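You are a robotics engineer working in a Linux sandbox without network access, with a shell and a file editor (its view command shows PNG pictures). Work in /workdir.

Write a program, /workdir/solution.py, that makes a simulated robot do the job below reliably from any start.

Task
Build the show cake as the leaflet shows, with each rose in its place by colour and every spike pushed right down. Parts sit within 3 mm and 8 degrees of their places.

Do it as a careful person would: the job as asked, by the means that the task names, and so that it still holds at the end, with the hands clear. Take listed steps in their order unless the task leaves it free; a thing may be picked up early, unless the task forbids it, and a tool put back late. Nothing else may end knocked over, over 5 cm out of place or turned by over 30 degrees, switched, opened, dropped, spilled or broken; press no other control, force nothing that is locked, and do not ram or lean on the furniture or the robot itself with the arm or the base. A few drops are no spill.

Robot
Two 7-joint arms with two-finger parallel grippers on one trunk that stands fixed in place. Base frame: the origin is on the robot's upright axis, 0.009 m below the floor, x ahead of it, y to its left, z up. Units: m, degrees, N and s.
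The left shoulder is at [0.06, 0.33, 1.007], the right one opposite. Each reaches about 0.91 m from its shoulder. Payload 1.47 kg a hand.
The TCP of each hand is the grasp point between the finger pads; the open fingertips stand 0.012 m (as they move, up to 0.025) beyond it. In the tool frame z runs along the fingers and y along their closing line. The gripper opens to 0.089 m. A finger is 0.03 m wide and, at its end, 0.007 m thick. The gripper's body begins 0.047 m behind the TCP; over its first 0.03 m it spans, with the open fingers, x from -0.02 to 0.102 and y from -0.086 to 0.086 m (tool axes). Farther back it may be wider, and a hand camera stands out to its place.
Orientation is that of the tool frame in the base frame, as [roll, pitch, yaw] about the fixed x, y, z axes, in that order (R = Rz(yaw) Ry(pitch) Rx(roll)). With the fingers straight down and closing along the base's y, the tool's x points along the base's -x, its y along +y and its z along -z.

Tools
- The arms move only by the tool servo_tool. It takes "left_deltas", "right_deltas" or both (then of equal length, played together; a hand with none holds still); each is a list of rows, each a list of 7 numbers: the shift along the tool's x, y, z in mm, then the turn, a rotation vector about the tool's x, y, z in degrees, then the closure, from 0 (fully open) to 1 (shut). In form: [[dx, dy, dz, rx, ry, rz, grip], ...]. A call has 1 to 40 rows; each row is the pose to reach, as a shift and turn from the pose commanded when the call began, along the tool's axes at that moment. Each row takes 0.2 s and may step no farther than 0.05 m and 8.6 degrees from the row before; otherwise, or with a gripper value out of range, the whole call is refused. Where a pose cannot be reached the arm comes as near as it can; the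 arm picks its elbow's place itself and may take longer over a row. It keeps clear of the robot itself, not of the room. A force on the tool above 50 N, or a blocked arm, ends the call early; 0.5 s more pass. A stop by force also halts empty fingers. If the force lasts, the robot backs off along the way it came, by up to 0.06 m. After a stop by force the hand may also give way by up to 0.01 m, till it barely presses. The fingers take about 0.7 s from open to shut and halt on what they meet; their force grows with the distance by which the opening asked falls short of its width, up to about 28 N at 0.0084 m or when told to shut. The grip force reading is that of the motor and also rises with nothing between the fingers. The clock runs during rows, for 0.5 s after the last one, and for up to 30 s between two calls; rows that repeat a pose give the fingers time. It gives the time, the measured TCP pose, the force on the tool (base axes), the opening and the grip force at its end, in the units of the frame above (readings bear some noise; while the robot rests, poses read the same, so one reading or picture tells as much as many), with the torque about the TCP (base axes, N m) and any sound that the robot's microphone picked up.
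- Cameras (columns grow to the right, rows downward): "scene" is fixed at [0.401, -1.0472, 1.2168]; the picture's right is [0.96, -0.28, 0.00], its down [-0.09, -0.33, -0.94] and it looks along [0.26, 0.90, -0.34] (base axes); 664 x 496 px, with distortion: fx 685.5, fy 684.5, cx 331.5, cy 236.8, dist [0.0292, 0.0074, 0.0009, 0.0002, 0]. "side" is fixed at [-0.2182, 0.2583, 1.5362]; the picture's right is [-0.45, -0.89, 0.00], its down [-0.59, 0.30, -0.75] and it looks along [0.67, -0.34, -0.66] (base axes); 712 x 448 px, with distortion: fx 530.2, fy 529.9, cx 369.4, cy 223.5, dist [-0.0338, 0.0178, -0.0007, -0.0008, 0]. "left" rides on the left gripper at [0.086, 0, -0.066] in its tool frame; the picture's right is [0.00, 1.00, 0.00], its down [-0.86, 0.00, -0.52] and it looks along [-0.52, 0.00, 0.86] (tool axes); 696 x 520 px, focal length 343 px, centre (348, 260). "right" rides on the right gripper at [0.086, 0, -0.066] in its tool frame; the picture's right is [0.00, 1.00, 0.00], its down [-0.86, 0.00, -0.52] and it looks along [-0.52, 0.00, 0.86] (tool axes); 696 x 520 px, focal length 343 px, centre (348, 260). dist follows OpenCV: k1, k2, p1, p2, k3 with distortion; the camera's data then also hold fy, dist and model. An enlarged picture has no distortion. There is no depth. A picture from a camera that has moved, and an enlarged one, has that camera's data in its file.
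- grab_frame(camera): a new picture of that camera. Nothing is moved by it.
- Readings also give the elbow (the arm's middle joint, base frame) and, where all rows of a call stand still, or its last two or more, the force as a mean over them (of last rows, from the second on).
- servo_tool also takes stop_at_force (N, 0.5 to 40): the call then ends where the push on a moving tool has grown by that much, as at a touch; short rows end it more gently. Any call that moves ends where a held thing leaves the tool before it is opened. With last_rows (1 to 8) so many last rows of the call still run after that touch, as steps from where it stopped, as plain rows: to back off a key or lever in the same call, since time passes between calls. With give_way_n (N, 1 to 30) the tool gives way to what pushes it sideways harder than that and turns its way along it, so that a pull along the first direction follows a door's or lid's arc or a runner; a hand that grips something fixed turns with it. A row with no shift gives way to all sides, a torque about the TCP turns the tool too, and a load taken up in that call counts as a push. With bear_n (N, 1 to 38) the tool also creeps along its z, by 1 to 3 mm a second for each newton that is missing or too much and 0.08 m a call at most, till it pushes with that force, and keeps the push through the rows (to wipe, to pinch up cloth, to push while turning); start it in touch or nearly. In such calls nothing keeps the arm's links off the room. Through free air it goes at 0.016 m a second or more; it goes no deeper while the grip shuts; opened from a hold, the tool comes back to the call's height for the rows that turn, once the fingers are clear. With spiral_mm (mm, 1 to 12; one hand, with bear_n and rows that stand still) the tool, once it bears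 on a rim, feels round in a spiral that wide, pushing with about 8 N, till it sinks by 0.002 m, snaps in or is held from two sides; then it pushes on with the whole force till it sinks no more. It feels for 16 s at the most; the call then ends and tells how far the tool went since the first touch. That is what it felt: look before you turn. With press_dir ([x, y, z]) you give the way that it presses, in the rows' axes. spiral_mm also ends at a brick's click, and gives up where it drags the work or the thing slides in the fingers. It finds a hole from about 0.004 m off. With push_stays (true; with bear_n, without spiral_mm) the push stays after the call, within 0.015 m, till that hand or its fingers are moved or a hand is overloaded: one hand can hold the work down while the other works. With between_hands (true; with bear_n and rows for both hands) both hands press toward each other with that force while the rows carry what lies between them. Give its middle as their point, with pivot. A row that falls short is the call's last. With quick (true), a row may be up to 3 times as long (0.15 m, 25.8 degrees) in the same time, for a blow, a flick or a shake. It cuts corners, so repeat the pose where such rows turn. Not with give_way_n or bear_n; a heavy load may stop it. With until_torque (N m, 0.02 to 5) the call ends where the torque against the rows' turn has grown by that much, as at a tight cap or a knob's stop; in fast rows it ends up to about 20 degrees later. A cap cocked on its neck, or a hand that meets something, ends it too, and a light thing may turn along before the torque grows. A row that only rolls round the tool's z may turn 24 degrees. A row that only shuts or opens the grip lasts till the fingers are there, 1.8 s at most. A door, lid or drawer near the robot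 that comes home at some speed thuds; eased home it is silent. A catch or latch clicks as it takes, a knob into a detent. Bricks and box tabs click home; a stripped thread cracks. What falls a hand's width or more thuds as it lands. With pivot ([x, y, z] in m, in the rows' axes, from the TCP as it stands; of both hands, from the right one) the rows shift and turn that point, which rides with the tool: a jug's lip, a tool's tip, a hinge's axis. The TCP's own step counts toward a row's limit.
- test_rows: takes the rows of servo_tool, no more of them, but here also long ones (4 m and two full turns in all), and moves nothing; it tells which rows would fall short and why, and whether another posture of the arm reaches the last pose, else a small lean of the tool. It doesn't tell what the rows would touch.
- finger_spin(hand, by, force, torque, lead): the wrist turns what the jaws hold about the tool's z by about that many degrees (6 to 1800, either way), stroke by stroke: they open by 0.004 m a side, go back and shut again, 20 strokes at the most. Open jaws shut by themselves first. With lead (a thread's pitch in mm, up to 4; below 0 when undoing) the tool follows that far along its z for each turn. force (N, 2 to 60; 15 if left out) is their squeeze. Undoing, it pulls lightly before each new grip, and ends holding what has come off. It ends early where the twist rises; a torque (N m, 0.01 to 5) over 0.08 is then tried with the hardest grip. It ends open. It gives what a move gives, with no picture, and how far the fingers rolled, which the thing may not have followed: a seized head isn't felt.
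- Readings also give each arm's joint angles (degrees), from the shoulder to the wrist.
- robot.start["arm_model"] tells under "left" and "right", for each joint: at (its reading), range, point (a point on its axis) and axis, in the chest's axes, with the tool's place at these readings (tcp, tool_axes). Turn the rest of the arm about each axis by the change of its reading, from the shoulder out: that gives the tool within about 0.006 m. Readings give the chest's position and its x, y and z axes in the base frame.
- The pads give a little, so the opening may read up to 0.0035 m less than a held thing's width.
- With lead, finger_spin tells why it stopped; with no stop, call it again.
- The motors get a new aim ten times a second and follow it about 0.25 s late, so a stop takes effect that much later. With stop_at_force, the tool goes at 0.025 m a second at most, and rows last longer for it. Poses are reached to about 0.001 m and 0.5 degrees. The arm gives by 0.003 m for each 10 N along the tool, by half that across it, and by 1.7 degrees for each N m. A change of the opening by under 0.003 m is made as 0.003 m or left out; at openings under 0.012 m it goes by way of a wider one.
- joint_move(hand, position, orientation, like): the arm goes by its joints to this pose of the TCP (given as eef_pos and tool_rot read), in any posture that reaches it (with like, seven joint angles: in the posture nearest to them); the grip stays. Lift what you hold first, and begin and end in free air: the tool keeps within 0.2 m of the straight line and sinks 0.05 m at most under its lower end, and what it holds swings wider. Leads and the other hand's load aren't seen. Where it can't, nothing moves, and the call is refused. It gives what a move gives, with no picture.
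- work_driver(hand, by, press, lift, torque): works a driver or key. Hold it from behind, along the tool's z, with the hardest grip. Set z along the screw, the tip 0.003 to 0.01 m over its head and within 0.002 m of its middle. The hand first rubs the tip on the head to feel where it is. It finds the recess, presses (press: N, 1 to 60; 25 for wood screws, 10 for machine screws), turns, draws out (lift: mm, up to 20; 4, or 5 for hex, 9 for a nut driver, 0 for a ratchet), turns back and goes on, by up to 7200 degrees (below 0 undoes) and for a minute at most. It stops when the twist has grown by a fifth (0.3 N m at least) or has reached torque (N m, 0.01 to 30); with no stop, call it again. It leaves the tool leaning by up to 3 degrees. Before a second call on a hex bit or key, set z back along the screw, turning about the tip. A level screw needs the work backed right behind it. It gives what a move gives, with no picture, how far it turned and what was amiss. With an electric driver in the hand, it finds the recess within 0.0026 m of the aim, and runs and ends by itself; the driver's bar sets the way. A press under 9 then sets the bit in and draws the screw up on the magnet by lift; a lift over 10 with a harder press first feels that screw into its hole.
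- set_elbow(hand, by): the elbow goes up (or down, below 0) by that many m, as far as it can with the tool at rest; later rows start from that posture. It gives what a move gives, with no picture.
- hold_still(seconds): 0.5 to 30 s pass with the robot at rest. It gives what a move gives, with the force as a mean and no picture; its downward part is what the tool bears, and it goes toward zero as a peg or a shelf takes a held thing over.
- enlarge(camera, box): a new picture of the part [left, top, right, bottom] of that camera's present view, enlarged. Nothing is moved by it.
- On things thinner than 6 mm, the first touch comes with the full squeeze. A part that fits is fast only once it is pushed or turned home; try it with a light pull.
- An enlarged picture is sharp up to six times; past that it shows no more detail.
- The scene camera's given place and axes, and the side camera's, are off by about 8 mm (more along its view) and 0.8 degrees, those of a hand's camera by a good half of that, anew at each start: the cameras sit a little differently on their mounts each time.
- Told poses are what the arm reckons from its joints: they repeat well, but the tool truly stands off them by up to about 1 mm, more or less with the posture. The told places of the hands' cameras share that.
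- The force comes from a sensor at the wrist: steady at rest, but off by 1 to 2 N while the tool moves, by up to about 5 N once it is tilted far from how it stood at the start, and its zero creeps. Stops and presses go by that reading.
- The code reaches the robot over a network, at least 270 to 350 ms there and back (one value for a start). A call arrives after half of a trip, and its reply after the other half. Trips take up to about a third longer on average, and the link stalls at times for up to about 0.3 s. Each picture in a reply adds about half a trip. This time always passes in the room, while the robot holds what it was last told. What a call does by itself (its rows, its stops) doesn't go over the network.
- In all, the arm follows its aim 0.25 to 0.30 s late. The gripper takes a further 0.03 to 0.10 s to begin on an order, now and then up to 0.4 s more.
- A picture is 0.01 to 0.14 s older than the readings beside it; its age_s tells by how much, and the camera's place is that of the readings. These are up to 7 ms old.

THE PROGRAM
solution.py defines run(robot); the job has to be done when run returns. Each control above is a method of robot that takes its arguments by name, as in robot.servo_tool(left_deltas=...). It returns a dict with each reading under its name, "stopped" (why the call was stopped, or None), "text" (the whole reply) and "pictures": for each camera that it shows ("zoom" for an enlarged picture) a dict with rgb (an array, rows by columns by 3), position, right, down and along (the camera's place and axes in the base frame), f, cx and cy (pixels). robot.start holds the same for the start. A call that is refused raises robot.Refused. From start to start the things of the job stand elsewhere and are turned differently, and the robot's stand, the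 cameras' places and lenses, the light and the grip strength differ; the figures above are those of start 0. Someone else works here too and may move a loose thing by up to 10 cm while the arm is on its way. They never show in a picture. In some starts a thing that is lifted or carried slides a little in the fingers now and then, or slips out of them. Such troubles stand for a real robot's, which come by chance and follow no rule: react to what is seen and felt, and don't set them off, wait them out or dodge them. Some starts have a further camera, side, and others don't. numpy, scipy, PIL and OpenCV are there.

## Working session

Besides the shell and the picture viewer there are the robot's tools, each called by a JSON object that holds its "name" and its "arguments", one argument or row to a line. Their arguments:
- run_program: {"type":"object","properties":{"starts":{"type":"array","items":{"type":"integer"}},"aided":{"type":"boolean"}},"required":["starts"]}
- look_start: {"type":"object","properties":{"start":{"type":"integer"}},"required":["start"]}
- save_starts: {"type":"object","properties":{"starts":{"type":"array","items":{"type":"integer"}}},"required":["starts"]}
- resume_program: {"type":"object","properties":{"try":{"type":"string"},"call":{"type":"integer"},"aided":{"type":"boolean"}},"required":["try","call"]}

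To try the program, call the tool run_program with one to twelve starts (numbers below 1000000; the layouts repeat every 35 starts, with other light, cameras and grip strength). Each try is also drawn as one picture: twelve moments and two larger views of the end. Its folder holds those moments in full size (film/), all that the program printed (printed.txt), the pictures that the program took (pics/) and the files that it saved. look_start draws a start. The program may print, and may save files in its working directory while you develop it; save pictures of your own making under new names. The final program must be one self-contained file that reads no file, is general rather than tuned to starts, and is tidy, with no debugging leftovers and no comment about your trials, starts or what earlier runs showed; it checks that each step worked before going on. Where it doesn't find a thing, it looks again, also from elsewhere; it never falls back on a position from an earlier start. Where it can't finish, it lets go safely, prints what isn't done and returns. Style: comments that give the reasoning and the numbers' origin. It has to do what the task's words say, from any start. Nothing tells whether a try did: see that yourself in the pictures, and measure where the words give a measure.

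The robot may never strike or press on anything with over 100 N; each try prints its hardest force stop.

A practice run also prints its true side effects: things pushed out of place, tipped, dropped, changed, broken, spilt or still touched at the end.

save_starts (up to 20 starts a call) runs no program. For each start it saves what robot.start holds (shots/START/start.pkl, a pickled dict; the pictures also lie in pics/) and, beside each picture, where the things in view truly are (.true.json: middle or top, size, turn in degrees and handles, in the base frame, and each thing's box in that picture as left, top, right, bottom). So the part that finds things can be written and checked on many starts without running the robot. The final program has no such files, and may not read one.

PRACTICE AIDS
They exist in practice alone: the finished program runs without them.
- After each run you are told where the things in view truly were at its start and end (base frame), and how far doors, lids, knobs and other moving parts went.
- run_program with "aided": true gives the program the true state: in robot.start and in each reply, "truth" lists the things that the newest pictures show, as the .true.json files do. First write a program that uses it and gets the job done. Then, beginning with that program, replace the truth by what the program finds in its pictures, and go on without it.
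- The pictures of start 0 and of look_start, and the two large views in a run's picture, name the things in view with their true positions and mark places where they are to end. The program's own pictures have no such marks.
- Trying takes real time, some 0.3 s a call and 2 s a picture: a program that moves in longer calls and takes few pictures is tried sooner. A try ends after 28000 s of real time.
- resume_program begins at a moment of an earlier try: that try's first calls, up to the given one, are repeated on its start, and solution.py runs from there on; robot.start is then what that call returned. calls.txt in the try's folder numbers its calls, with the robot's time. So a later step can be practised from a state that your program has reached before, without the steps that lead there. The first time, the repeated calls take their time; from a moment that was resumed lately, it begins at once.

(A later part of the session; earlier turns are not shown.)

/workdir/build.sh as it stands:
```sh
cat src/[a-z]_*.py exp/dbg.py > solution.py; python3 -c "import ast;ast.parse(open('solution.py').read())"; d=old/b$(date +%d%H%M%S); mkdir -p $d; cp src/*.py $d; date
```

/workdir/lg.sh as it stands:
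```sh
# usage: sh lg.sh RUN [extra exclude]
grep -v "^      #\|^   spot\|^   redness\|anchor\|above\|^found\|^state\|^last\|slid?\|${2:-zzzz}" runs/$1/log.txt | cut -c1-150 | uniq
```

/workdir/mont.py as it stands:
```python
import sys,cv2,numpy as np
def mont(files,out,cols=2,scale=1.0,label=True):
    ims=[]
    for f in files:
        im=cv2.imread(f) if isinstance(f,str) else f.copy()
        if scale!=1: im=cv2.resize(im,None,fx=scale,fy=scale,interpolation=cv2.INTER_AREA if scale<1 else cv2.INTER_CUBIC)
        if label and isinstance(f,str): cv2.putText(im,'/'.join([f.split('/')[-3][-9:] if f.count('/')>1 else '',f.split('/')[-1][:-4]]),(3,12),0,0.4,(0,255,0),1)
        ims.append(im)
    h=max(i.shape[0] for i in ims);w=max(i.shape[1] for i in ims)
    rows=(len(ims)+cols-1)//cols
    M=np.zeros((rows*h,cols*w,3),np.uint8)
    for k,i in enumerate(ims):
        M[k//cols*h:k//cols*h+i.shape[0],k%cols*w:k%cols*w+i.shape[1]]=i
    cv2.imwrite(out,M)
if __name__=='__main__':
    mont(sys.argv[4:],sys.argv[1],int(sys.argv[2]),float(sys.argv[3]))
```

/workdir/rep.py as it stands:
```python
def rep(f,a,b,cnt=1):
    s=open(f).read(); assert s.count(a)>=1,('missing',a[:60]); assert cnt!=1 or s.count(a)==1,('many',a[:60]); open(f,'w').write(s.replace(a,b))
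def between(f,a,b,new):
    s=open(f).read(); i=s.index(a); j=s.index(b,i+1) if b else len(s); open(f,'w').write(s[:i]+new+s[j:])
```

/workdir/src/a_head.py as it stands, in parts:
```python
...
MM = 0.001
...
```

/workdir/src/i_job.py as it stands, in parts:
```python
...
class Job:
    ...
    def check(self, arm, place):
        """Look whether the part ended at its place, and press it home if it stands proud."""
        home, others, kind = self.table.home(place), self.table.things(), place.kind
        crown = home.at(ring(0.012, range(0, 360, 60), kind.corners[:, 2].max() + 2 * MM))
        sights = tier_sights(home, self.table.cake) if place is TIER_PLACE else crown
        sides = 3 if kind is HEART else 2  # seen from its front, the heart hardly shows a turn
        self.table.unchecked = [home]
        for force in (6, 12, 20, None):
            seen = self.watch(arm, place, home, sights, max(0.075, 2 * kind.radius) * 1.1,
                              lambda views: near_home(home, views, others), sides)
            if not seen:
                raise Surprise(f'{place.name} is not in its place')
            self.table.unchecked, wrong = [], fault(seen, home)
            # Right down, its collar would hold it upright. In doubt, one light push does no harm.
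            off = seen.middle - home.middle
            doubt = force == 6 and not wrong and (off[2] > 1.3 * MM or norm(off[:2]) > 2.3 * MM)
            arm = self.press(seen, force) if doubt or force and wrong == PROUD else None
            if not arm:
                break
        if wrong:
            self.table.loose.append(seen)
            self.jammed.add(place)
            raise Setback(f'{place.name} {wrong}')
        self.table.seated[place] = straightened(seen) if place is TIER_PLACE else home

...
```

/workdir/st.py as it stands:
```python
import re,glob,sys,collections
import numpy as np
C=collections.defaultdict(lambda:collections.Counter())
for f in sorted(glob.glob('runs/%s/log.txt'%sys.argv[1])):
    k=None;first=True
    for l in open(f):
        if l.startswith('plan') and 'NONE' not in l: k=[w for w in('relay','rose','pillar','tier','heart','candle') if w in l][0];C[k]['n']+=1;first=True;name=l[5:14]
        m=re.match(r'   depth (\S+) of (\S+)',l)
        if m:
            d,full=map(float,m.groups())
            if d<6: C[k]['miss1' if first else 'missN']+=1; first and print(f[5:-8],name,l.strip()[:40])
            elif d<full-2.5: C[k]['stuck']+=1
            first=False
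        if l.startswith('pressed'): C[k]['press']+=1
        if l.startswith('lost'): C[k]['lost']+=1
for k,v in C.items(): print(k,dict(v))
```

```bash
cd /workdir && grep -h "^check.*small tier" runs/044*/log.txt | cut -c1-120; python3 st.py '044*' | cut -c1-200; sh lg.sh 044_start7760 | grep -A8 "^plan candle" | grep -v inspect | cut -c1-130; sh lg.sh 044_start57707 | grep -B4 "SETBACK" | cut -c1-130; grep "^last.*yellow" runs/044_start57707/log.txt
```

```text
check @401 small tier r:0.59/423 r:0.58/437 [1.3 0.2 -1.5] 0.88 -0.88
check @458 small tier r:0.67/463 r:0.68/456 r:0.65/430 r:0.74/457 [0.9 -0.1 -1.2] 0.68 0.57
check @411 small tier r:0.66/463 r:0.69/454 r:0.73/456 r:0.70/464 [0.4 0.6 -1.5] 0.73 -0.24
check @411 small tier r:0.57/421 r:0.59/424 [0.3 0.6 -1.3] 1.36 1.23
check @416 small tier r:0.40/405 r:0.65/415 r:0.64/411 r:0.75/440 [0.5 1.1 -1.4] 0.64 0.10
check @407 small tier r:0.59/432 r:0.61/421 r:0.70/469 r:0.50/418 r:0.62/414 [0.6 0.9 -1.6] 0.95 0.67
check @527 small tier r:0.58/460 r:0.59/459 r:0.60/435 r:0.63/469 [1.0 0.1 -1.6] 0.77 -0.55
check @388 small tier r:0.70/396 r:0.47/403 r:0.73/400 r:0.68/415 [-0.5 -0.3 -1.2] 0.24 0.20
check @403 small tier r:0.62/416 r:0.64/416 r:0.68/416 r:0.62/418 [0.5 -0.3 -1.2] 0.47 -0.27
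check @393 small tier r:0.63/428 r:0.58/423 r:0.63/428 r:0.57/425 [0.4 0.3 -1.0] 0.48 -0.13
check @446 small tier r:0.62/424 r:0.61/415 [-0.5 1.3 0.2] 0.58 0.67
check @425 small tier r:0.58/411 r:0.62/416 r:0.73/422 r:0.56/407 [0.3 0.1 -1.2] 0.82 -1.18
044_start242189 candle 4  depth 3.03 of 16.88 [-0.4 0.3] 4 [-0.9 -
044_start47954 rose 1 (p depth 3.93 of 20.91 [-1.3 1.0] 4 [-1.3 1
044_start601021 candle 4  depth 2.80 of 15.43 [-0.1 0.4] 4 [0.1 0.
044_start764120 candle 1  depth -0.35 of 16.70 [0.0 -0.3] 4 [0.600
044_start764120 candle 4  depth 3.83 of 16.70 [-0.2 0.0] 4 [0.8 1.
044_start7760 candle 1  depth 4.24 of 15.70 [-0.2 0.1] 4 [-0.3 -
044_start7760 candle 3  depth 2.67 of 15.70 [0.5 0.3] 4 [-0.1 1.
rose {'n': 62, 'lost': 8, 'miss1': 1}
pillar {'n': 48, 'lost': 2}
tier {'n': 12, 'lost': 12}
heart {'n': 12}
candle {'n': 48, 'lost': 6, 'miss1': 6, 'stuck': 24, 'missN': 1}
relay {'n': 3}
plan candle 2 right [0.681 -0.311 0.776] tilt0 cost 0.68 beta23 lean23 open 18.78
held @515 candle r:0.71/49 l:0.60/103 l:0.72/93 [-0.8 0.7 2.6] 0.39 -0.00
   depth 14.69 of 15.70 [0.1 -0.3] 4 [-0.7 -0.6 3.3]
check @523 candle r:0.66/85 l:0.81/133 [0.4 -0.3 0.1] 0.48 0.00
plan candle 1 right [0.672 -0.217 0.776] tilt0 cost 1.65 beta-11 lean11 open 18.78
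held @556 candle r:0.74/27 l:0.25/103 l:0.46/61 l:0.65/45 [0.0 1.1 2.2] 0.03 0.00
   depth 4.24 of 15.70 [-0.2 0.1] 4 [-0.3 -1.0 -0.9]
   depth 11.34 of 15.70 [0.1 -0.2] 6 [-0.5 -1.4 4.2]
   depth 15.34 of 15.70 [0.3 0.2] 8 [-0.5 -1.9 7.1]
check @576 candle l:0.69/54 l:0.69/88 l:0.82/97 l:0.60/58 [-0.1 -0.7 -0.2] 0.83 -0.00
plan candle 3 left [0.677 -0.264 0.776] tilt0 cost 2.41 beta35 lean35 open 18.78
held @604 candle l:0.78/41 r:0.89/135 r:0.63/119 [0.0 0.9 2.6] 0.28 -0.00
   depth 2.67 of 15.70 [0.5 0.3] 4 [-0.1 1.2 0.1]
   depth 14.37 of 15.70 [0.5 0.2] 6 [-0.1 2.7 3.3]
check @617 candle r:0.63/140 r:0.81/60 [0.597 0.358 0.921] 0.32 -0.00
plan candle 4 right [0.686 -0.358 0.776] tilt0 cost 0.06 beta-11 lean11 open 18.78
held @643 candle r:0.84/96 l:0.23/72 l:0.84/81 [-0.7 2.1 2.6] 0.17 0.00
   depth 8.12 of 15.70 [-0.6 -0.6] 4 [-1.4 -0.4 0.5]
   depth 12.12 of 15.70 [0.8 0.5] 6 [-2.6 -1.4 5.1]
   depth 14.32 of 15.70 [0.3 0.5] 8 [-0.8 -0.4 6.6]
check @663 candle l:0.70/126 l:0.80/85 l:0.84/140 l:0.58/96 [-0.6 0.5 -0.0] 1.10 -0.00
check @669 heart l:0.65/125 r:0.93/153 r:0.79/127 [-0.2 0.6 -0.7] 0.96 -0.29
   depth 20.77 of 22.13 [-0.1 0.3] 6 [-1.5 0.1 6.3]
check @181 pink rose r:0.90/98 l:0.73/103 [0.5 -0.4 0.1] 0.06 0.00
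inspect @189 yellow rose r:0.62/144 r:0.59/139 [-0.1 -1.6 -0.8] 86.59 88.47
plan rose 3 (yellow rose) left [0.250 -0.310 0.738] tilt88 cost 2.90 beta72 lean16 open 42.16
SETBACK the yellow rose has been moved
leaflet [0.572 0.080 0.722] 419 182.70 578.90 33.79
cake 0.70
inspect @235 yellow rose r:0.59/143 r:0.62/146 [-0.8 -0.6 -1.3] 83.55 88.46
plan rose 3 (yellow rose) right [0.250 -0.309 0.738] tilt88 cost 2.91 beta72 lean16 open 42.16
SETBACK the yellow rose has been moved
last @194 yellow rose l:0.47/105 [-4.9 5.6 -0.0]
last @240 yellow rose r:0.46/106 [-4.4 5.8 0.0]
last @286 yellow rose r:0.74/145 [0.0 0.1 0.0]
```

```bash
cd /workdir && cat > t3.py <<'EOF'
import re,glob,numpy as np,collections
D=collections.defaultdict(list)
for f in sorted(glob.glob('runs/03[4-9]*/log.txt')+glob.glob('runs/04*/log.txt')):
    L=[l for l in open(f) if not l.startswith('      #')]
    for i,l in enumerate(L):
        m=re.match(r'check @(\d+) (?:pink |red |yellow )?(\w+).*\[(.*)\]',l)
        if m:
            z=float(m[3].split()[2]);D[m[2]].append(z)
            if z>0.7 and m[2]=='candle':
                d=[x.strip() for x in L[max(0,i-14):i] if 'depth' in x][-1:]
                nx=[x.strip()[:90] for x in L[i+1:i+12] if x.startswith(('pressed','check'))]
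                print(f[5:-8],z,d,nx)
for k,v in D.items(): print(k,len(v),np.percentile(v,[1,10,50,90,97,99,100]).round(2))
EOF
python3 t3.py; python3 mont.py v/a.png 3 0.6 runs/044_start57707/o194_last0.jpg runs/044_start57707/o240_last0.jpg runs/044_start57707/o286_last0.jpg
```

```text
036_start148 4.6 ['depth 11.08 of 11.18 [0.3 0.2] 4 [0.800 -0.400 1.100]'] ['pressed [0.6 0.2 -8.0]', 'check @582 candle l:0.84/95 r:0.85/63 [-1.2 1.1 -0.7] 1.02 -0.00']
039_start21 3.2 ['depth 13.08 of 12.32 [0.2 -0.1] 8 [0.0 0.3 4.1]'] ['pressed [0.2 -0.3 -5.0]', 'check @504 candle l:0.84/109 r:0.80/130 [0.9 -1.3 -1.0] 0.93 -0.00']
039_start22 0.8 ['depth 13.79 of 15.44 [-0.2 0.1] 6 [-0.8 0.2 3.8]'] ['check @636 heart r:0.92/136 r:0.90/131 r:0.89/153 [-0.7 0.6 -0.9] 1.75 -1.04']
042_start20 1.5 ['depth 15.43 of 17.08 [0.1 0.2] 6 [-0.7 0.2 1.5]'] ['pressed [0.1 -0.3 -5.6]', 'check @568 candle l:0.78/111 r:0.87/132 [-0.2 0.7 0.3] 0.41 -0.00']
042_start20 0.9 ['depth 16.28 of 17.08 [0.4 -0.0] 4 [-0.8 0.1 2.7]'] []
042_start57 7.3 ['depth 5.99 of 6.49 [-0.4 -0.2] 4 [0.0 0.0 1.5]'] ['pressed [0.5 0.0 -9.9]', 'check @553 candle r:0.75/94 l:0.77/76 [0.4 -0.6 -0.4] 0.52 -0.00']
044_start7760 0.921 ['depth 14.37 of 15.70 [0.5 0.2] 6 [-0.1 2.7 3.3]'] []
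rose 184 [-1.72 -1.27 -0.2   0.3   0.65  1.    1.2 ]
pillar 140 [-0.92 -0.31 -0.    0.5   0.78  0.81  0.96]
small 35 [-1.6  -1.5  -1.    0.06  0.59  1.    1.2 ]
heart 70 [-2.36 -1.11 -0.3   0.11  0.29  0.5   0.5 ]
candle 144 [-1.06 -0.57 -0.1   0.47  0.91  4.    7.3 ]
```

View /workdir/v/a.png

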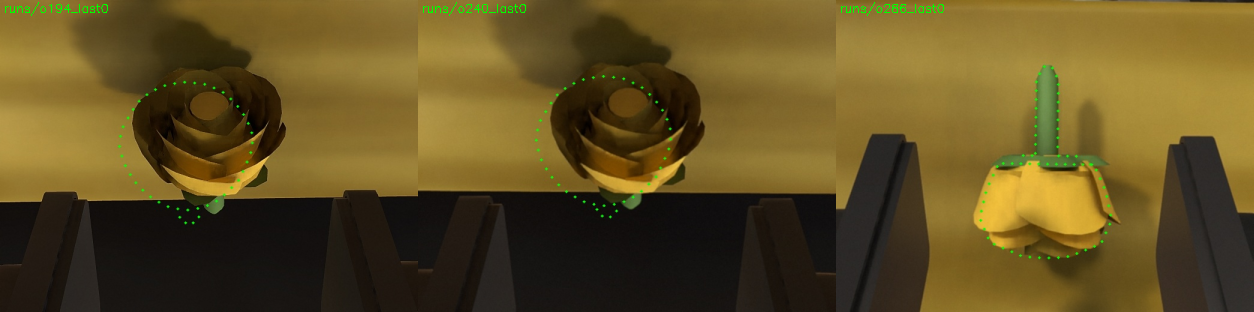

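```bash
cd /workdir && cat > e1.py <<'EOF'
from rep import *
rep('src/i_job.py','off[2] > 1.3 * MM or','off[2] > 0.9 * MM or')
EOF
python3 e1.py; sh build.sh
```

```text
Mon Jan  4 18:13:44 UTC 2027
```

{"name": "run_program", "arguments": {
  "starts": [550171,762725,895084,787157,334315,99998,889798,381957,529926,852473,362616,476871]
}}

```text
start 550171: the program ran to its end; ended at 1401 s after 624 calls; force stops 0; side effects: none; picture: runs/045_start550171/film.png
truly, at the start (base frame, m): large cake tier middle [0.514, -0.063, 0.765], turned -77.0 degrees; cake pillar middle [0.633, 0.319, 0.777], turned -46.0 degrees; cake pillar middle [0.668, 0.283, 0.777], turned -46.0 degrees; cake pillar middle [0.703, 0.247, 0.777], turned -46.0 degrees; cake pillar middle [0.738, 0.211, 0.777], turned -46.0 degrees; pink rose middle [0.633, -0.334, 0.755], turned -106.0 degrees; red rose middle [0.601, -0.262, 0.742], turned 55.0 degrees; yellow rose middle [0.48, -0.407, 0.742], turned -52.0 degrees; red rose middle [0.679, -0.379, 0.755], turned 104.0 degrees; pink rose middle [0.714, -0.244, 0.755], turned -88.0 degrees; small cake tier middle [0.412, 0.335, 0.768], turned 139.0 degrees; cake candle middle [0.761, -0.292, 0.778], turned -106.0 degrees; cake candle middle [0.748, -0.341, 0.778], turned -106.0 degrees; cake candle middle [0.734, -0.389, 0.778], turned -106.0 degrees; cake candle middle [0.72, -0.437, 0.778], turned -106.0 degrees; heart topper middle [0.599, 0.355, 0.771], turned -46.0 degrees
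truly, at the end (base frame, m): large cake tier middle [0.514, -0.063, 0.765], turned -77.0 degrees; cake pillar middle [0.459, -0.027, 0.831], turned -114.0 degrees; cake pillar middle [0.57, -0.098, 0.831], turned -114.0 degrees; cake pillar middle [0.55, -0.007, 0.831], turned -53.0 degrees; cake pillar middle [0.479, -0.118, 0.831], turned -83.0 degrees; pink rose middle [0.484, -0.16, 0.809], turned -62.0 degrees; red rose middle [0.439, -0.132, 0.809], turned 97.0 degrees; yellow rose middle [0.415, -0.085, 0.809], turned -40.0 degrees; red rose middle [0.416, -0.032, 0.809], turned 165.0 degrees; pink rose middle [0.445, 0.013, 0.809], turned -20.0 degrees; small cake tier middle [0.515, -0.062, 0.915], turned 103.0 degrees; cake candle middle [0.55, -0.054, 0.958], turned 36.0 degrees; cake candle middle [0.523, -0.096, 0.958], turned -34.0 degrees; cake candle middle [0.507, -0.027, 0.959], turned -118.0 degrees; cake candle middle [0.481, -0.069, 0.959], turned -23.0 degrees; heart topper middle [0.515, -0.061, 0.978], turned -77.0 degrees
The cake is built.

start 762725: the program ran to its end; ended at 1750 s after 749 calls; force stops 0; side effects: none; picture: runs/045_start762725/film.png
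truly, at the start (base frame, m): large cake tier middle [0.523, 0.005, 0.78], turned -94.0 degrees; cake pillar middle [0.715, 0.359, 0.792], turned -85.0 degrees; cake pillar middle [0.72, 0.307, 0.792], turned -85.0 degrees; cake pillar middle [0.725, 0.254, 0.792], turned -85.0 degrees; cake pillar middle [0.73, 0.202, 0.792], turned -85.0 degrees; pink rose middle [0.346, -0.287, 0.756], turned -116.0 degrees; red rose middle [0.392, -0.173, 0.756], turned -102.0 degrees; yellow rose middle [0.49, -0.451, 0.756], turned 155.0 degrees; red rose middle [0.573, -0.365, 0.77], turned 139.0 degrees; pink rose middle [0.552, -0.305, 0.77], turned -151.0 degrees; small cake tier middle [0.509, 0.315, 0.783], turned 116.0 degrees; cake candle middle [0.592, -0.241, 0.794], turned -71.0 degrees; cake candle middle [0.61, -0.29, 0.794], turned -71.0 degrees; cake candle middle [0.627, -0.34, 0.794], turned -71.0 degrees; cake candle middle [0.645, -0.39, 0.794], turned -71.0 degrees; heart topper middle [0.71, 0.412, 0.787], turned -85.0 degrees
truly, at the end (base frame, m): large cake tier middle [0.523, 0.005, 0.78], turned -94.0 degrees; cake pillar middle [0.471, -0.041, 0.849], turned -98.0 degrees; cake pillar middle [0.478, 0.057, 0.849], turned -108.0 degrees; cake pillar middle [0.576, 0.051, 0.849], turned -108.0 degrees; cake pillar middle [0.569, -0.047, 0.849], turned -129.0 degrees; pink rose middle [0.475, 0.101, 0.827], turned -80.0 degrees; red rose middle [0.426, -0.043, 0.827], turned 170.0 degrees; yellow rose middle [0.416, 0.012, 0.827], turned -88.0 degrees; red rose middle [0.433, 0.065, 0.827], turned -165.0 degrees; pink rose middle [0.463, -0.084, 0.827], turned -144.0 degrees; small cake tier middle [0.524, 0.005, 0.938], turned 86.0 degrees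; cake candle middle [0.562, 0.003, 0.984], turned 47.0 degrees; cake candle middle [0.521, -0.032, 0.985], turned 45.0 degrees; cake candle middle [0.527, 0.043, 0.984], turned -15.0 degrees; cake candle middle [0.486, 0.008, 0.984], turned -54.0 degrees; heart topper middle [0.524, 0.005, 1.004], turned -93.0 degrees
Setback: the red rose has been moved.
The cake is built.

start 895084: the program ran to its end; ended at 1750 s after 750 calls; force stops 0; side effects: none; picture: runs/045_start895084/film.png
truly, at the start (base frame, m): large cake tier middle [0.557, 0.008, 0.776], turned 100.0 degrees; cake pillar middle [0.696, 0.396, 0.788], turned -76.0 degrees; cake pillar middle [0.709, 0.344, 0.788], turned -76.0 degrees; cake pillar middle [0.722, 0.292, 0.788], turned -76.0 degrees; cake pillar middle [0.735, 0.24, 0.788], turned -76.0 degrees; pink rose middle [0.558, -0.275, 0.765], turned -81.0 degrees; red rose middle [0.461, -0.215, 0.751], turned -28.0 degrees; yellow rose middle [0.622, -0.415, 0.751], turned -61.0 degrees; red rose middle [0.807, -0.206, 0.74], turned -117.0 degrees; pink rose middle [0.612, -0.233, 0.765], turned -161.0 degrees; small cake tier middle [0.511, 0.402, 0.778], turned 134.0 degrees; cake candle middle [0.664, -0.176, 0.79], turned -81.0 degrees; cake candle middle [0.672, -0.229, 0.79], turned -81.0 degrees; cake candle middle [0.681, -0.282, 0.79], turned -81.0 degrees; cake candle middle [0.69, -0.335, 0.79], turned -81.0 degrees; heart topper middle [0.683, 0.448, 0.782], turned -76.0 degrees
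truly, at the end (base frame, m): large cake tier middle [0.557, 0.008, 0.776], turned 100.0 degrees; cake pillar middle [0.499, 0.05, 0.846], turned -86.0 degrees; cake pillar middle [0.516, -0.049, 0.846], turned -149.0 degrees; cake pillar middle [0.615, -0.032, 0.846], turned -126.0 degrees; cake pillar middle [0.598, 0.067, 0.846], turned -117.0 degrees; pink rose middle [0.627, -0.076, 0.823], turned -88.0 degrees; red rose middle [0.641, 0.078, 0.823], turned 45.0 degrees; yellow rose middle [0.665, 0.027, 0.823], turned -104.0 degrees; red rose middle [0.66, -0.03, 0.823], turned -136.0 degrees; pink rose middle [0.594, 0.111, 0.823], turned -175.0 degrees; small cake tier middle [0.558, 0.009, 0.936], turned 100.0 degrees; cake candle middle [0.552, 0.046, 0.983], turned 178.0 degrees; cake candle middle [0.564, -0.028, 0.983], turned -172.0 degrees; cake candle middle [0.596, 0.015, 0.983], turned 110.0 degrees; cake candle middle [0.52, 0.002, 0.983], turned -102.0 degrees; heart topper middle [0.558, 0.009, 1.004], turned -81.0 degrees
The cake is built.

start 787157: the program ran to its end; ended at 1599 s after 661 calls; force stops 0; side effects: none; picture: runs/045_start787157/film.png
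truly, at the start (base frame, m): large cake tier middle [0.483, -0.139, 0.763], turned -105.0 degrees; cake pillar middle [0.736, 0.168, 0.774], turned -91.0 degrees; cake pillar middle [0.735, 0.118, 0.774], turned -91.0 degrees; cake pillar middle [0.734, 0.069, 0.774], turned -91.0 degrees; cake pillar middle [0.733, 0.02, 0.774], turned -91.0 degrees; pink rose middle [0.506, -0.439, 0.753], turned -90.0 degrees; red rose middle [0.506, -0.38, 0.753], turned -20.0 degrees; yellow rose middle [0.328, -0.537, 0.74], turned 13.0 degrees; red rose middle [0.499, -0.589, 0.74], turned -103.0 degrees; pink rose middle [0.561, -0.41, 0.753], turned -170.0 degrees; small cake tier middle [0.561, 0.146, 0.765], turned 51.0 degrees; cake candle middle [0.616, -0.365, 0.776], turned -90.0 degrees; cake candle middle [0.616, -0.415, 0.776], turned -90.0 degrees; cake candle middle [0.616, -0.464, 0.776], turned -90.0 degrees; cake candle middle [0.616, -0.513, 0.776], turned -90.0 degrees; heart topper middle [0.737, 0.217, 0.769], turned -91.0 degrees
truly, at the end (base frame, m): large cake tier middle [0.483, -0.14, 0.763], turned -105.0 degrees; cake pillar middle [0.45, -0.085, 0.827], turned -168.0 degrees; cake pillar middle [0.516, -0.197, 0.827], turned -117.0 degrees; cake pillar middle [0.539, -0.108, 0.827], turned -126.0 degrees; cake pillar middle [0.427, -0.174, 0.827], turned -104.0 degrees; pink rose middle [0.413, -0.212, 0.806], turned -80.0 degrees; red rose middle [0.412, -0.07, 0.806], turned 59.0 degrees; yellow rose middle [0.386, -0.115, 0.806], turned 148.0 degrees; red rose middle [0.386, -0.167, 0.806], turned 4.0 degrees; pink rose middle [0.457, -0.044, 0.806], turned -162.0 degrees; small cake tier middle [0.483, -0.141, 0.91], turned -14.0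 degrees; cake candle middle [0.517, -0.149, 0.953], turned -125.0 degrees; cake candle middle [0.473, -0.174, 0.953], turned -35.0 degrees; cake candle middle [0.492, -0.107, 0.953], turned -34.0 degrees; cake candle middle [0.45, -0.132, 0.953], turned 87.0 degrees; heart topper middle [0.483, -0.141, 0.972], turned 73.0 degrees
The cake is built.

start 334315: the program ran to its end; ended at 1686 s after 703 calls; force stops 0; side effects: none; picture: runs/045_start334315/film.png
truly, at the start (base frame, m): large cake tier middle [0.52, -0.187, 0.776], turned -97.0 degrees; cake pillar middle [0.634, 0.181, 0.787], turned -82.0 degrees; cake pillar middle [0.641, 0.132, 0.787], turned -82.0 degrees; cake pillar middle [0.648, 0.083, 0.787], turned -82.0 degrees; cake pillar middle [0.655, 0.034, 0.787], turned -82.0 degrees; pink rose middle [0.359, -0.43, 0.753], turned 38.0 degrees; red rose middle [0.36, -0.354, 0.753], turned -111.0 degrees; yellow rose middle [0.377, -0.532, 0.753], turned -96.0 degrees; red rose middle [0.491, -0.548, 0.766], turned 85.0 degrees; pink rose middle [0.681, -0.376, 0.747], turned 114.0 degrees; small cake tier middle [0.468, 0.111, 0.778], turned -17.0 degrees; cake candle middle [0.596, -0.494, 0.789], turned -125.0 degrees; cake candle middle [0.568, -0.535, 0.789], turned -125.0 degrees; cake candle middle [0.54, -0.576, 0.789], turned -125.0 degrees; cake candle middle [0.511, -0.617, 0.789], turned -125.0 degrees; heart topper middle [0.627, 0.231, 0.782], turned -82.0 degrees
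truly, at the end (base frame, m): large cake tier middle [0.52, -0.186, 0.776], turned -97.0 degrees; cake pillar middle [0.48, -0.135, 0.841], turned -138.0 degrees; cake pillar middle [0.469, -0.227, 0.841], turned 122.0 degrees; cake pillar middle [0.572, -0.146, 0.841], turned 179.0 degrees; cake pillar middle [0.561, -0.237, 0.841], turned -66.0 degrees; pink rose middle [0.46, -0.268, 0.819], turned 89.0 degrees; red rose middle [0.428, -0.227, 0.819], turned -78.0 degrees; yellow rose middle [0.42, -0.175, 0.819], turned 10.0 degrees; red rose middle [0.439, -0.126, 0.819], turned -172.0 degrees; pink rose middle [0.48, -0.094, 0.819], turned -143.0 degrees; small cake tier middle [0.521, -0.186, 0.924], turned -7.0 degrees; cake candle middle [0.486, -0.181, 0.967], turned 179.0 degrees; cake candle middle [0.517, -0.22, 0.967], turned 159.0 degrees; cake candle middle [0.556, -0.189, 0.967], turned -40.0 degrees; cake candle middle [0.525, -0.15, 0.967], turned -12.0 degrees; heart topper middle [0.521, -0.186, 0.986], turned 83.0 degrees
Setback: the right arm finds no clear way.
The cake is built.

start 99998: the program ran to its end; ended at 1610 s after 678 calls; force stops 0; side effects: none; picture: runs/045_start99998/film.png
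truly, at the start (base frame, m): large cake tier middle [0.559, -0.109, 0.782], turned -100.0 degrees; cake pillar middle [0.68, 0.288, 0.794], turned -94.0 degrees; cake pillar middle [0.676, 0.235, 0.794], turned -94.0 degrees; cake pillar middle [0.672, 0.182, 0.794], turned -94.0 degrees; cake pillar middle [0.669, 0.129, 0.794], turned -94.0 degrees; pink rose middle [0.374, -0.381, 0.758], turned -75.0 degrees; red rose middle [0.399, -0.365, 0.751], turned -81.0 degrees; yellow rose middle [0.484, -0.557, 0.758], turned 101.0 degrees; red rose middle [0.539, -0.465, 0.771], turned 109.0 degrees; pink rose middle [0.55, -0.402, 0.771], turned 179.0 degrees; small cake tier middle [0.5, 0.19, 0.785], turned 42.0 degrees; cake candle middle [0.618, -0.367, 0.796], turned -101.0 degrees; cake candle middle [0.608, -0.419, 0.796], turned -101.0 degrees; cake candle middle [0.598, -0.471, 0.796], turned -101.0 degrees; cake candle middle [0.588, -0.523, 0.796], turned -101.0 degrees; heart topper middle [0.683, 0.34, 0.789], turned -94.0 degrees
truly, at the end (base frame, m): large cake tier middle [0.559, -0.109, 0.782], turned -100.0 degrees; cake pillar middle [0.519, -0.051, 0.852], turned -94.0 degrees; cake pillar middle [0.502, -0.149, 0.852], turned -144.0 degrees; cake pillar middle [0.617, -0.068, 0.852], turned -44.0 degrees; cake pillar middle [0.599, -0.166, 0.852], turned -114.0 degrees; pink rose middle [0.522, -0.007, 0.829], turned -84.0 degrees; red rose middle [0.476, -0.039, 0.829], turned 146.0 degrees; yellow rose middle [0.453, -0.089, 0.829], turned 111.0 degrees; red rose middle [0.458, -0.146, 0.829], turned -171.0 degrees; pink rose middle [0.49, -0.192, 0.829], turned -131.0 degrees; small cake tier middle [0.559, -0.109, 0.941], turned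 -10.0 degrees; cake candle middle [0.552, -0.147, 0.987], turned -131.0 degrees; cake candle middle [0.566, -0.072, 0.987], turned 59.0 degrees; cake candle middle [0.597, -0.115, 0.987], turned 29.0 degrees; cake candle middle [0.522, -0.103, 0.987], turned 41.0 degrees; heart topper middle [0.559, -0.109, 1.008], turned -99.0 degrees
The cake is built.

start 889798: the program ran to its end; ended at 1719 s after 698 calls; force stops 0; side effects: none; picture: runs/045_start889798/film.png
truly, at the start (base frame, m): large cake tier middle [0.542, -0.104, 0.783], turned -95.0 degrees; cake pillar middle [0.665, 0.251, 0.794], turned -90.0 degrees; cake pillar middle [0.664, 0.201, 0.794], turned -90.0 degrees; cake pillar middle [0.664, 0.152, 0.794], turned -90.0 degrees; cake pillar middle [0.664, 0.102, 0.794], turned -90.0 degrees; pink rose middle [0.305, -0.385, 0.75], turned -70.0 degrees; red rose middle [0.419, -0.353, 0.773], turned -6.0 degrees; yellow rose middle [0.308, -0.479, 0.75], turned 112.0 degrees; red rose middle [0.497, -0.546, 0.76], turned -20.0 degrees; pink rose middle [0.48, -0.369, 0.773], turned -156.0 degrees; small cake tier middle [0.493, 0.228, 0.785], turned 153.0 degrees; cake candle middle [0.524, -0.312, 0.796], turned -76.0 degrees; cake candle middle [0.536, -0.36, 0.796], turned -76.0 degrees; cake candle middle [0.547, -0.409, 0.796], turned -76.0 degrees; cake candle middle [0.559, -0.457, 0.796], turned -76.0 degrees; heart topper middle [0.665, 0.301, 0.789], turned -90.0 degrees
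truly, at the end (base frame, m): large cake tier middle [0.542, -0.104, 0.783], turned -95.0 degrees; cake pillar middle [0.499, -0.054, 0.848], turned -156.0 degrees; cake pillar middle [0.491, -0.147, 0.848], turned -97.0 degrees; cake pillar middle [0.592, -0.062, 0.848], turned -96.0 degrees; cake pillar middle [0.584, -0.155, 0.848], turned -116.0 degrees; pink rose middle [0.499, -0.012, 0.826], turned -11.0 degrees; red rose middle [0.45, -0.147, 0.826], turned -1.0 degrees; yellow rose middle [0.441, -0.095, 0.826], turned -131.0 degrees; red rose middle [0.459, -0.046, 0.826], turned 20.0 degrees; pink rose middle [0.484, -0.187, 0.826], turned -135.0 degrees; small cake tier middle [0.542, -0.105, 0.931], turned -4.0 degrees; cake candle middle [0.544, -0.069, 0.975], turned 9.0 degrees; cake candle middle [0.539, -0.14, 0.975], turned -171.0 degrees; cake candle middle [0.577, -0.108, 0.975], turned -90.0 degrees; cake candle middle [0.507, -0.102, 0.975], turned -101.0 degrees; heart topper middle [0.542, -0.105, 0.994], turned 85.0 degrees
Setback: the right arm finds no clear way.
The cake is built.

start 381957: the program ran to its end; ended at 1464 s after 664 calls; force stops 0; side effects: none; picture: runs/045_start381957/film.png
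truly, at the start (base frame, m): large cake tier middle [0.582, -0.184, 0.777], turned -88.0 degrees; cake pillar middle [0.665, 0.189, 0.788], turned -70.0 degrees; cake pillar middle [0.682, 0.143, 0.788], turned -70.0 degrees; cake pillar middle [0.698, 0.098, 0.788], turned -70.0 degrees; cake pillar middle [0.714, 0.053, 0.788], turned -70.0 degrees; pink rose middle [0.387, -0.495, 0.767], turned -75.0 degrees; red rose middle [0.317, -0.43, 0.745], turned 161.0 degrees; yellow rose middle [0.402, -0.551, 0.767], turned 65.0 degrees; red rose middle [0.645, -0.473, 0.745], turned 38.0 degrees; pink rose middle [0.432, -0.453, 0.767], turned -155.0 degrees; small cake tier middle [0.5, 0.159, 0.779], turned 81.0 degrees; cake candle middle [0.474, -0.397, 0.789], turned -75.0 degrees; cake candle middle [0.486, -0.444, 0.789], turned -75.0 degrees; cake candle middle [0.498, -0.491, 0.789], turned -75.0 degrees; cake candle middle [0.51, -0.537, 0.789], turned -75.0 degrees; heart topper middle [0.649, 0.234, 0.783], turned -70.0 degrees
truly, at the end (base frame, m): large cake tier middle [0.582, -0.184, 0.777], turned -88.0 degrees; cake pillar middle [0.536, -0.14, 0.84], turned -127.0 degrees; cake pillar middle [0.538, -0.23, 0.84], turned -97.0 degrees; cake pillar middle [0.626, -0.137, 0.84], turned -87.0 degrees; cake pillar middle [0.629, -0.227, 0.84], turned -88.0 degrees; pink rose middle [0.53, -0.1, 0.819], turned 27.0 degrees; red rose middle [0.495, -0.137, 0.819], turned -63.0 degrees; yellow rose middle [0.483, -0.187, 0.819], turned 157.0 degrees; red rose middle [0.498, -0.236, 0.819], turned 96.0 degrees; pink rose middle [0.535, -0.271, 0.819], turned -112.0 degrees; small cake tier middle [0.583, -0.183, 0.921], turned 92.0 degrees;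 cake candle middle [0.617, -0.182, 0.963], turned -4.0 degrees; cake candle middle [0.549, -0.184, 0.964], turned -13.0 degrees; cake candle middle [0.582, -0.149, 0.963], turned -143.0 degrees; cake candle middle [0.584, -0.217, 0.963], turned -5.0 degrees; heart topper middle [0.583, -0.183, 0.982], turned -88.0 degrees
The cake is built.

start 529926: the program ran to its end; ended at 1585 s after 672 calls; force stops 0; side effects: none; picture: runs/045_start529926/film.png
truly, at the start (base frame, m): large cake tier middle [0.521, -0.128, 0.777], turned -87.0 degrees; cake pillar middle [0.623, 0.231, 0.789], turned -86.0 degrees; cake pillar middle [0.627, 0.18, 0.789], turned -86.0 degrees; cake pillar middle [0.63, 0.13, 0.789], turned -86.0 degrees; cake pillar middle [0.633, 0.079, 0.789], turned -86.0 degrees; pink rose middle [0.369, -0.551, 0.748], turned -172.0 degrees; red rose middle [0.363, -0.351, 0.744], turned 35.0 degrees; yellow rose middle [0.416, -0.577, 0.748], turned 157.0 degrees; red rose middle [0.486, -0.655, 0.748], turned 168.0 degrees; pink rose middle [0.482, -0.387, 0.767], turned -169.0 degrees; small cake tier middle [0.421, 0.159, 0.78], turned 121.0 degrees; cake candle middle [0.539, -0.341, 0.79], turned -89.0 degrees; cake candle middle [0.539, -0.392, 0.79], turned -89.0 degrees; cake candle middle [0.54, -0.443, 0.79], turned -89.0 degrees; cake candle middle [0.54, -0.493, 0.79], turned -89.0 degrees; heart topper middle [0.62, 0.282, 0.784], turned -86.0 degrees
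truly, at the end (base frame, m): large cake tier middle [0.521, -0.128, 0.777], turned -87.0 degrees; cake pillar middle [0.471, -0.084, 0.844], turned -153.0 degrees; cake pillar middle [0.566, -0.078, 0.844], turned -112.0 degrees; cake pillar middle [0.571, -0.173, 0.844], turned 97.0 degrees; cake pillar middle [0.477, -0.178, 0.844], turned -93.0 degrees; pink rose middle [0.464, -0.041, 0.822], turned -50.0 degrees; red rose middle [0.434, -0.185, 0.822], turned -13.0 degrees; yellow rose middle [0.418, -0.134, 0.822], turned -143.0 degrees; red rose middle [0.428, -0.082, 0.822], turned -71.0 degrees; pink rose middle [0.474, -0.221, 0.822], turned -126.0 degrees; small cake tier middle [0.522, -0.129, 0.929], turned 93.0 degrees; cake candle middle [0.559, -0.126, 0.974], turned 44.0 degrees; cake candle middle [0.524, -0.165, 0.973], turned -57.0 degrees; cake candle middle [0.52, -0.092, 0.973], turned -46.0 degrees; cake candle middle [0.486, -0.131, 0.973], turned 54.0 degrees; heart topper middle [0.522, -0.129, 0.993], turned 93.0 degrees
The cake is built.

start 852473: the program ran to its end; ended at 1489 s after 647 calls; force stops 0; side effects: none; picture: runs/045_start852473/film.png
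truly, at the start (base frame, m): large cake tier middle [0.498, -0.061, 0.769], turned -98.0 degrees; cake pillar middle [0.6, 0.322, 0.781], turned -83.0 degrees; cake pillar middle [0.607, 0.269, 0.781], turned -83.0 degrees; cake pillar middle [0.614, 0.217, 0.781], turned -83.0 degrees; cake pillar middle [0.62, 0.164, 0.781], turned -83.0 degrees; pink rose middle [0.432, -0.336, 0.758], turned -121.0 degrees; red rose middle [0.529, -0.259, 0.758], turned 100.0 degrees; yellow rose middle [0.399, -0.39, 0.758], turned 19.0 degrees; red rose middle [0.466, -0.394, 0.758], turned 89.0 degrees; pink rose middle [0.572, -0.427, 0.744], turned -146.0 degrees; small cake tier middle [0.409, 0.244, 0.771], turned -75.0 degrees; cake candle middle [0.575, -0.33, 0.783], turned -121.0 degrees; cake candle middle [0.547, -0.375, 0.783], turned -121.0 degrees; cake candle middle [0.52, -0.42, 0.783], turned -121.0 degrees; cake candle middle [0.492, -0.466, 0.783], turned -121.0 degrees; heart topper middle [0.593, 0.375, 0.776], turned -83.0 degrees
truly, at the end (base frame, m): large cake tier middle [0.498, -0.061, 0.769], turned -98.0 degrees; cake pillar middle [0.442, -0.103, 0.838], turned -170.0 degrees; cake pillar middle [0.54, -0.117, 0.838], turned -151.0 degrees; cake pillar middle [0.455, -0.005, 0.838], turned -129.0 degrees; cake pillar middle [0.554, -0.019, 0.838], turned -89.0 degrees; pink rose middle [0.457, 0.039, 0.815], turned -39.0 degrees; red rose middle [0.397, -0.102, 0.815], turned 90.0 degrees; yellow rose middle [0.39, -0.046, 0.815], turned 102.0 degrees; red rose middle [0.412, 0.006, 0.815], turned 138.0 degrees; pink rose middle [0.432, -0.146, 0.815], turned -133.0 degrees; small cake tier middle [0.498, -0.06, 0.927], turned -98.0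 degrees; cake candle middle [0.535, -0.065, 0.974], turned -59.0 degrees; cake candle middle [0.46, -0.055, 0.974], turned -72.0 degrees; cake candle middle [0.503, -0.023, 0.974], turned -117.0 degrees; cake candle middle [0.493, -0.098, 0.974], turned 62.0 degrees; heart topper middle [0.498, -0.06, 0.994], turned -97.0 degrees
The cake is built.

start 362616: the program ran to its end; ended at 1369 s after 623 calls; force stops 0; side effects: none; picture: runs/045_start362616/film.png
truly, at the start (base frame, m): large cake tier middle [0.566, -0.013, 0.768], turned -101.0 degrees; cake pillar middle [0.663, 0.301, 0.779], turned -83.0 degrees; cake pillar middle [0.669, 0.254, 0.779], turned -83.0 degrees; cake pillar middle [0.674, 0.208, 0.779], turned -83.0 degrees; cake pillar middle [0.68, 0.161, 0.779], turned -83.0 degrees; pink rose middle [0.353, -0.275, 0.746], turned -143.0 degrees; red rose middle [0.337, -0.203, 0.746], turned -30.0 degrees; yellow rose middle [0.351, -0.371, 0.746], turned 119.0 degrees; red rose middle [0.508, -0.399, 0.759], turned 124.0 degrees; pink rose middle [0.514, -0.215, 0.746], turned 127.0 degrees; small cake tier middle [0.486, 0.328, 0.77], turned -48.0 degrees; cake candle middle [0.553, -0.297, 0.78], turned -86.0 degrees; cake candle middle [0.556, -0.344, 0.78], turned -86.0 degrees; cake candle middle [0.56, -0.391, 0.78], turned -86.0 degrees; cake candle middle [0.563, -0.437, 0.78], turned -86.0 degrees; heart topper middle [0.658, 0.347, 0.774], turned -83.0 degrees
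truly, at the end (base frame, m): large cake tier middle [0.567, -0.014, 0.768], turned -101.0 degrees; cake pillar middle [0.515, -0.048, 0.829], turned -93.0 degrees; cake pillar middle [0.533, 0.038, 0.829], turned -85.0 degrees; cake pillar middle [0.601, -0.065, 0.829], turned -104.0 degrees; cake pillar middle [0.619, 0.021, 0.829], turned -84.0 degrees; pink rose middle [0.536, 0.077, 0.809], turned -111.0 degrees; red rose middle [0.476, -0.044, 0.809], turned 0.0 degrees; yellow rose middle [0.473, 0.005, 0.809], turned 120.0 degrees; red rose middle [0.495, 0.05, 0.809], turned 145.0 degrees; pink rose middle [0.503, -0.086, 0.809], turned 139.0 degrees; small cake tier middle [0.567, -0.014, 0.908], turned -102.0 degrees; cake candle middle [0.534, -0.007, 0.949], turned -16.0 degrees; cake candle middle [0.561, -0.047, 0.949], turned 174.0 degrees; cake candle middle [0.6, -0.021, 0.949], turned 2.0 degrees; cake candle middle [0.575, 0.019, 0.949], turned 14.0 degrees; heart topper middle [0.568, -0.014, 0.967], turned -100.0 degrees
The cake is built.

start 476871: the program ran to its end; ended at 1740 s after 749 calls; force stops 0; side effects: none; picture: runs/045_start476871/film.png
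truly, at the start (base frame, m): large cake tier middle [0.495, -0.096, 0.78], turned -94.0 degrees; cake pillar middle [0.542, 0.281, 0.792], turned -95.0 degrees; cake pillar middle [0.538, 0.228, 0.792], turned -95.0 degrees; cake pillar middle [0.534, 0.175, 0.792], turned -95.0 degrees; cake pillar middle [0.529, 0.122, 0.792], turned -95.0 degrees; pink rose middle [0.472, -0.434, 0.769], turned -126.0 degrees; red rose middle [0.332, -0.367, 0.756], turned 91.0 degrees; yellow rose middle [0.464, -0.592, 0.756], turned -137.0 degrees; red rose middle [0.413, -0.531, 0.756], turned -128.0 degrees; pink rose middle [0.573, -0.37, 0.769], turned -176.0 degrees; small cake tier middle [0.389, 0.231, 0.783], turned -16.0 degrees; cake candle middle [0.637, -0.329, 0.794], turned -96.0 degrees; cake candle middle [0.631, -0.382, 0.794], turned -96.0 degrees; cake candle middle [0.625, -0.434, 0.794], turned -96.0 degrees; cake candle middle [0.619, -0.487, 0.794], turned -96.0 degrees; heart topper middle [0.547, 0.334, 0.787], turned -95.0 degrees
truly, at the end (base frame, m): large cake tier middle [0.495, -0.096, 0.78], turned -94.0 degrees; cake pillar middle [0.449, -0.042, 0.85], turned -169.0 degrees; cake pillar middle [0.548, -0.049, 0.85], turned -89.0 degrees; cake pillar middle [0.443, -0.142, 0.85], turned -99.0 degrees; cake pillar middle [0.541, -0.148, 0.85], turned -119.0 degrees; pink rose middle [0.435, -0.186, 0.827], turned -53.0 degrees; red rose middle [0.398, -0.143, 0.827], turned 101.0 degrees; yellow rose middle [0.387, -0.088, 0.827], turned 71.0 degrees; red rose middle [0.405, -0.035, 0.827], turned -59.0 degrees; pink rose middle [0.448, 0.002, 0.827], turned -92.0 degrees; small cake tier middle [0.495, -0.095, 0.939], turned -94.0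 degrees; cake candle middle [0.533, -0.097, 0.986], turned 20.0 degrees; cake candle middle [0.493, -0.132, 0.985], turned -180.0 degrees; cake candle middle [0.497, -0.058, 0.985], turned 4.0 degrees; cake candle middle [0.457, -0.093, 0.985], turned 41.0 degrees; heart topper middle [0.495, -0.095, 1.006], turned -94.0 degrees
Setback: the yellow rose has left the right hand.
The cake is built.
```

```bash
cd /workdir && python3 st.py '045*' | tail -6| cut -c1-200; for r in 334315 889798; do echo == $r; grep -B12 -A6 "SETBACK" runs/045_start$r/log.txt | cut -c1-170; done; echo; sh lg.sh 045_start476871 | grep -B3 -A12 SETBACK | cut -c1-130; grep -h -B1 -A1 "^pressed" <(cat runs/045*/log.txt | grep -E "^(check|pressed)") | cut -c1-120
```

```text
rose {'n': 63, 'lost': 7}
pillar {'n': 48, 'lost': 4, 'press': 1}
tier {'n': 12, 'lost': 8}
heart {'n': 12}
candle {'n': 48, 'stuck': 25, 'miss1': 11, 'press': 3, 'lost': 5}
relay {'n': 4}
== 334315
   anchor left [0.2 -0.3 -0.3] 0.86 64
   slid? 19.85 (60.10 6.90) (11.40 70.75) (11.81 89.05)
      #221 t482/612 l joint [0.437 0.546 1.151] lean9 w88.7 [-0.2 0.1 0.4] 
      #222 t487/616 l joint [0.437 0.548 1.151] lean9 w88.7 [-0.1 0.2 0.3] 
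      #223 t490/619 l joint [0.392 0.177 0.914] lean89 w88.7 [-0.6 0.2 1.1] 
      #224 t491/620 l joint [0.392 0.178 0.852] lean90 w88.7 [-0.3 0.3 0.6] 
   anchor left [0.1 -0.1 0.2] 0.92 92
   slid? 7.92 (33.56 23.73) (5.77 68.67) (11.57 89.86)
held @225 pink rose r:0.32/94 l:0.87/33 l:0.70/20 [1.6 0.1 0.2] 23.73 2.44
      #226 t494/625 r servo [0.483 -0.079 0.886] lean59 w28.7 [-0.8 0.4 -0.8] 
      #227 t496/626 l joint [0.391 0.178 0.914] lean89 w88.7 [-0.7 0.2 0.5] 
      #228 t499/629 l joint [0.437 0.548 1.151] lean10 w88.7 [0.0 0.5 0.3] 
SETBACK the right arm finds no clear way
state @228
      #229 t501/631 r joint [0.483 -0.080 0.914] lean59 w28.7 [-0.9 0.4 -0.8] 
      #230 t503/633 r joint [0.422 -0.385 0.915] lean18 w28.7 [-0.3 0.5 -1.0] 
      #231 t509/640 r servo [0.423 -0.385 0.814] lean18 w28.7 [-0.6 0.1 -0.3] 
      #232 t511/642 r servo [0.422 -0.386 0.793] lean18 w28.7 [-0.3 0.2 -0.3] 
      #233 t514/645 r servo [0.423 -0.385 0.772] lean18 w28.7 [-0.7 0.1 -0.6] 
== 889798
inspect @209 red rose r:0.83/133 r:0.76/110 [-0.6 0.7 -0.3] 135.10 137.97
   redness 0.68
plan rose 2 (red rose) right [0.495 -0.546 0.759] tilt137 cost 5.29 beta-84 lean53 open 40.39
      #210 t484/647 r servo [0.495 -0.495 0.889] lean31 w40.8 [-0.2 -0.3 -0.2] 
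      #211 t487/649 r joint [0.490 -0.570 0.881] lean54 w40.8 [0.2 -0.1 -0.3] 
      #212 t488/650 r joint [0.490 -0.569 0.806] lean54 w40.8 [0.2 -0.4 -0.5] 
last @213 red rose r:0.76/134 [0.2 -0.5 -0.0]
      #214 t490/652 r servo [0.489 -0.569 0.796] lean53 w40.8 [0.2 -0.3 -0.5] 
      #215 t493/653 r servo [0.490 -0.571 0.765] lean54 w40.8 [0.2 -0.1 0.0] STOP stopped in row 11 (right hand): the force on the tool changed by as mu
      #216 t494/654 r servo [0.490 -0.570 0.766] lean54 w40.8 [0.2 -0.2 -0.5] 
      #217 t497/656 r servo [0.490 -0.571 0.766] lean54 w28.9 [0.2 0.0 -0.3] 
      #218 t500/658 r servo [0.489 -0.570 0.806] lean54 w28.9 [0.2 0.0 -0.6] 
SETBACK the right arm finds no clear way
state @218
      #219 t502/661 r joint [0.490 -0.570 0.922] lean54 w28.9 [0.3 -0.2 -0.5] 
      #220 t507/666 r joint [0.403 0.056 0.922] lean22 w28.9 [-0.5 -0.7 -0.6] 
      #221 t513/672 r servo [0.403 0.055 0.819] lean22 w28.9 [-0.6 -0.5 -0.4] 
      #222 t515/674 r servo [0.404 0.056 0.797] lean22 w28.9 [-0.4 -0.7 -0.3] 
      #223 t519/677 r servo [0.403 0.055 0.777] lean22 w28.9 [-0.5 -0.9 -0.6] 

inspect @195 yellow rose r:0.80/142 r:0.82/142 [0.2 0.3 -0.5] 178.57 179.35
plan rose 3 (yellow rose) NONE [0.464 -0.592 0.755] 179.35
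plan relay right [0.464 -0.592 0.755] tilt179 cost 4.85 beta-120 lean60 open 42.35
SETBACK the yellow rose has left the right hand
leaflet [0.745 -0.091 0.734] 322 141.56 516.47 55.09
cake 0.86
inspect @246 yellow rose r:0.83/97 r:0.73/120 [11.4 5.6 5.3] 8.57 66.87
inspect @250 yellow rose r:0.81/97 r:0.82/107 r:0.72/101 [11.6 4.6 4.8] 8.57 63.41
plan rose 3 (yellow rose) right [0.673 -0.582 0.745] tilt63 cost 1.70 beta0 lean63 open 42.35
held @266 yellow rose r:0.90/103 l:0.83/22 [-0.3 -1.2 1.2] 0.53 0.00
   depth 21.20 of 22.25 [-0.3 0.2] 4 [-0.1 -0.3 0.8]
check @274 yellow rose r:0.90/98 l:0.86/105 [0.1 0.1 -1.2] 0.27 0.00
inspect @280 pillar l:0.65/171 l:0.74/173 [0.6 1.0 -3.0] 2.03 0.52
plan pillar 1 right [0.529 0.123 0.793] tilt0 cost 0.00 beta0 lean0 open 33.85
held @297 pillar r:0.68/175 l:0.79/166 l:0.58/123 [0.1 -0.8 0.0] 0.91 0.00
   depth 27.29 of 28.63 [0.4 0.3] 4 [-0.3 0.0 2.5]
check @519 candle l:0.86/129 l:0.85/152 [0.4 0.9 6.7] 0.42 0.00
pressed [0.6 0.1 -8.0]
check @529 candle l:0.86/92 r:0.80/51 [0.3 1.2 -0.3] 0.97 0.00
--
check @587 candle l:0.83/148 l:0.79/123 l:0.83/146 l:0.77/144 [-0.1 0.7 4.1] 0.49 -0.00
pressed [-0.2 -0.3 -6.9]
check @604 candle r:0.79/102 l:0.82/122 l:0.77/130 [0.4 0.7 -0.4] 0.15 -0.00
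--
check @554 candle r:0.78/118 l:0.78/152 l:0.81/74 l:0.79/98 l:0.81/58 [0.5 -0.7 2.9] 0.37 0.00
pressed [0.9 0.4 -4.1]
check @565 candle r:0.54/58 l:0.84/123 [0.2 -0.9 -0.3] 0.62 -0.00
--
check @358 pillar l:0.72/140 r:0.65/182 [0.3 -0.7 1.3] 1.29 -0.01
pressed [0.7 -0.4 -1.4]
check @367 pillar r:0.74/138 l:0.76/159 [-0.0 0.2 -0.2] 0.68 0.00
```

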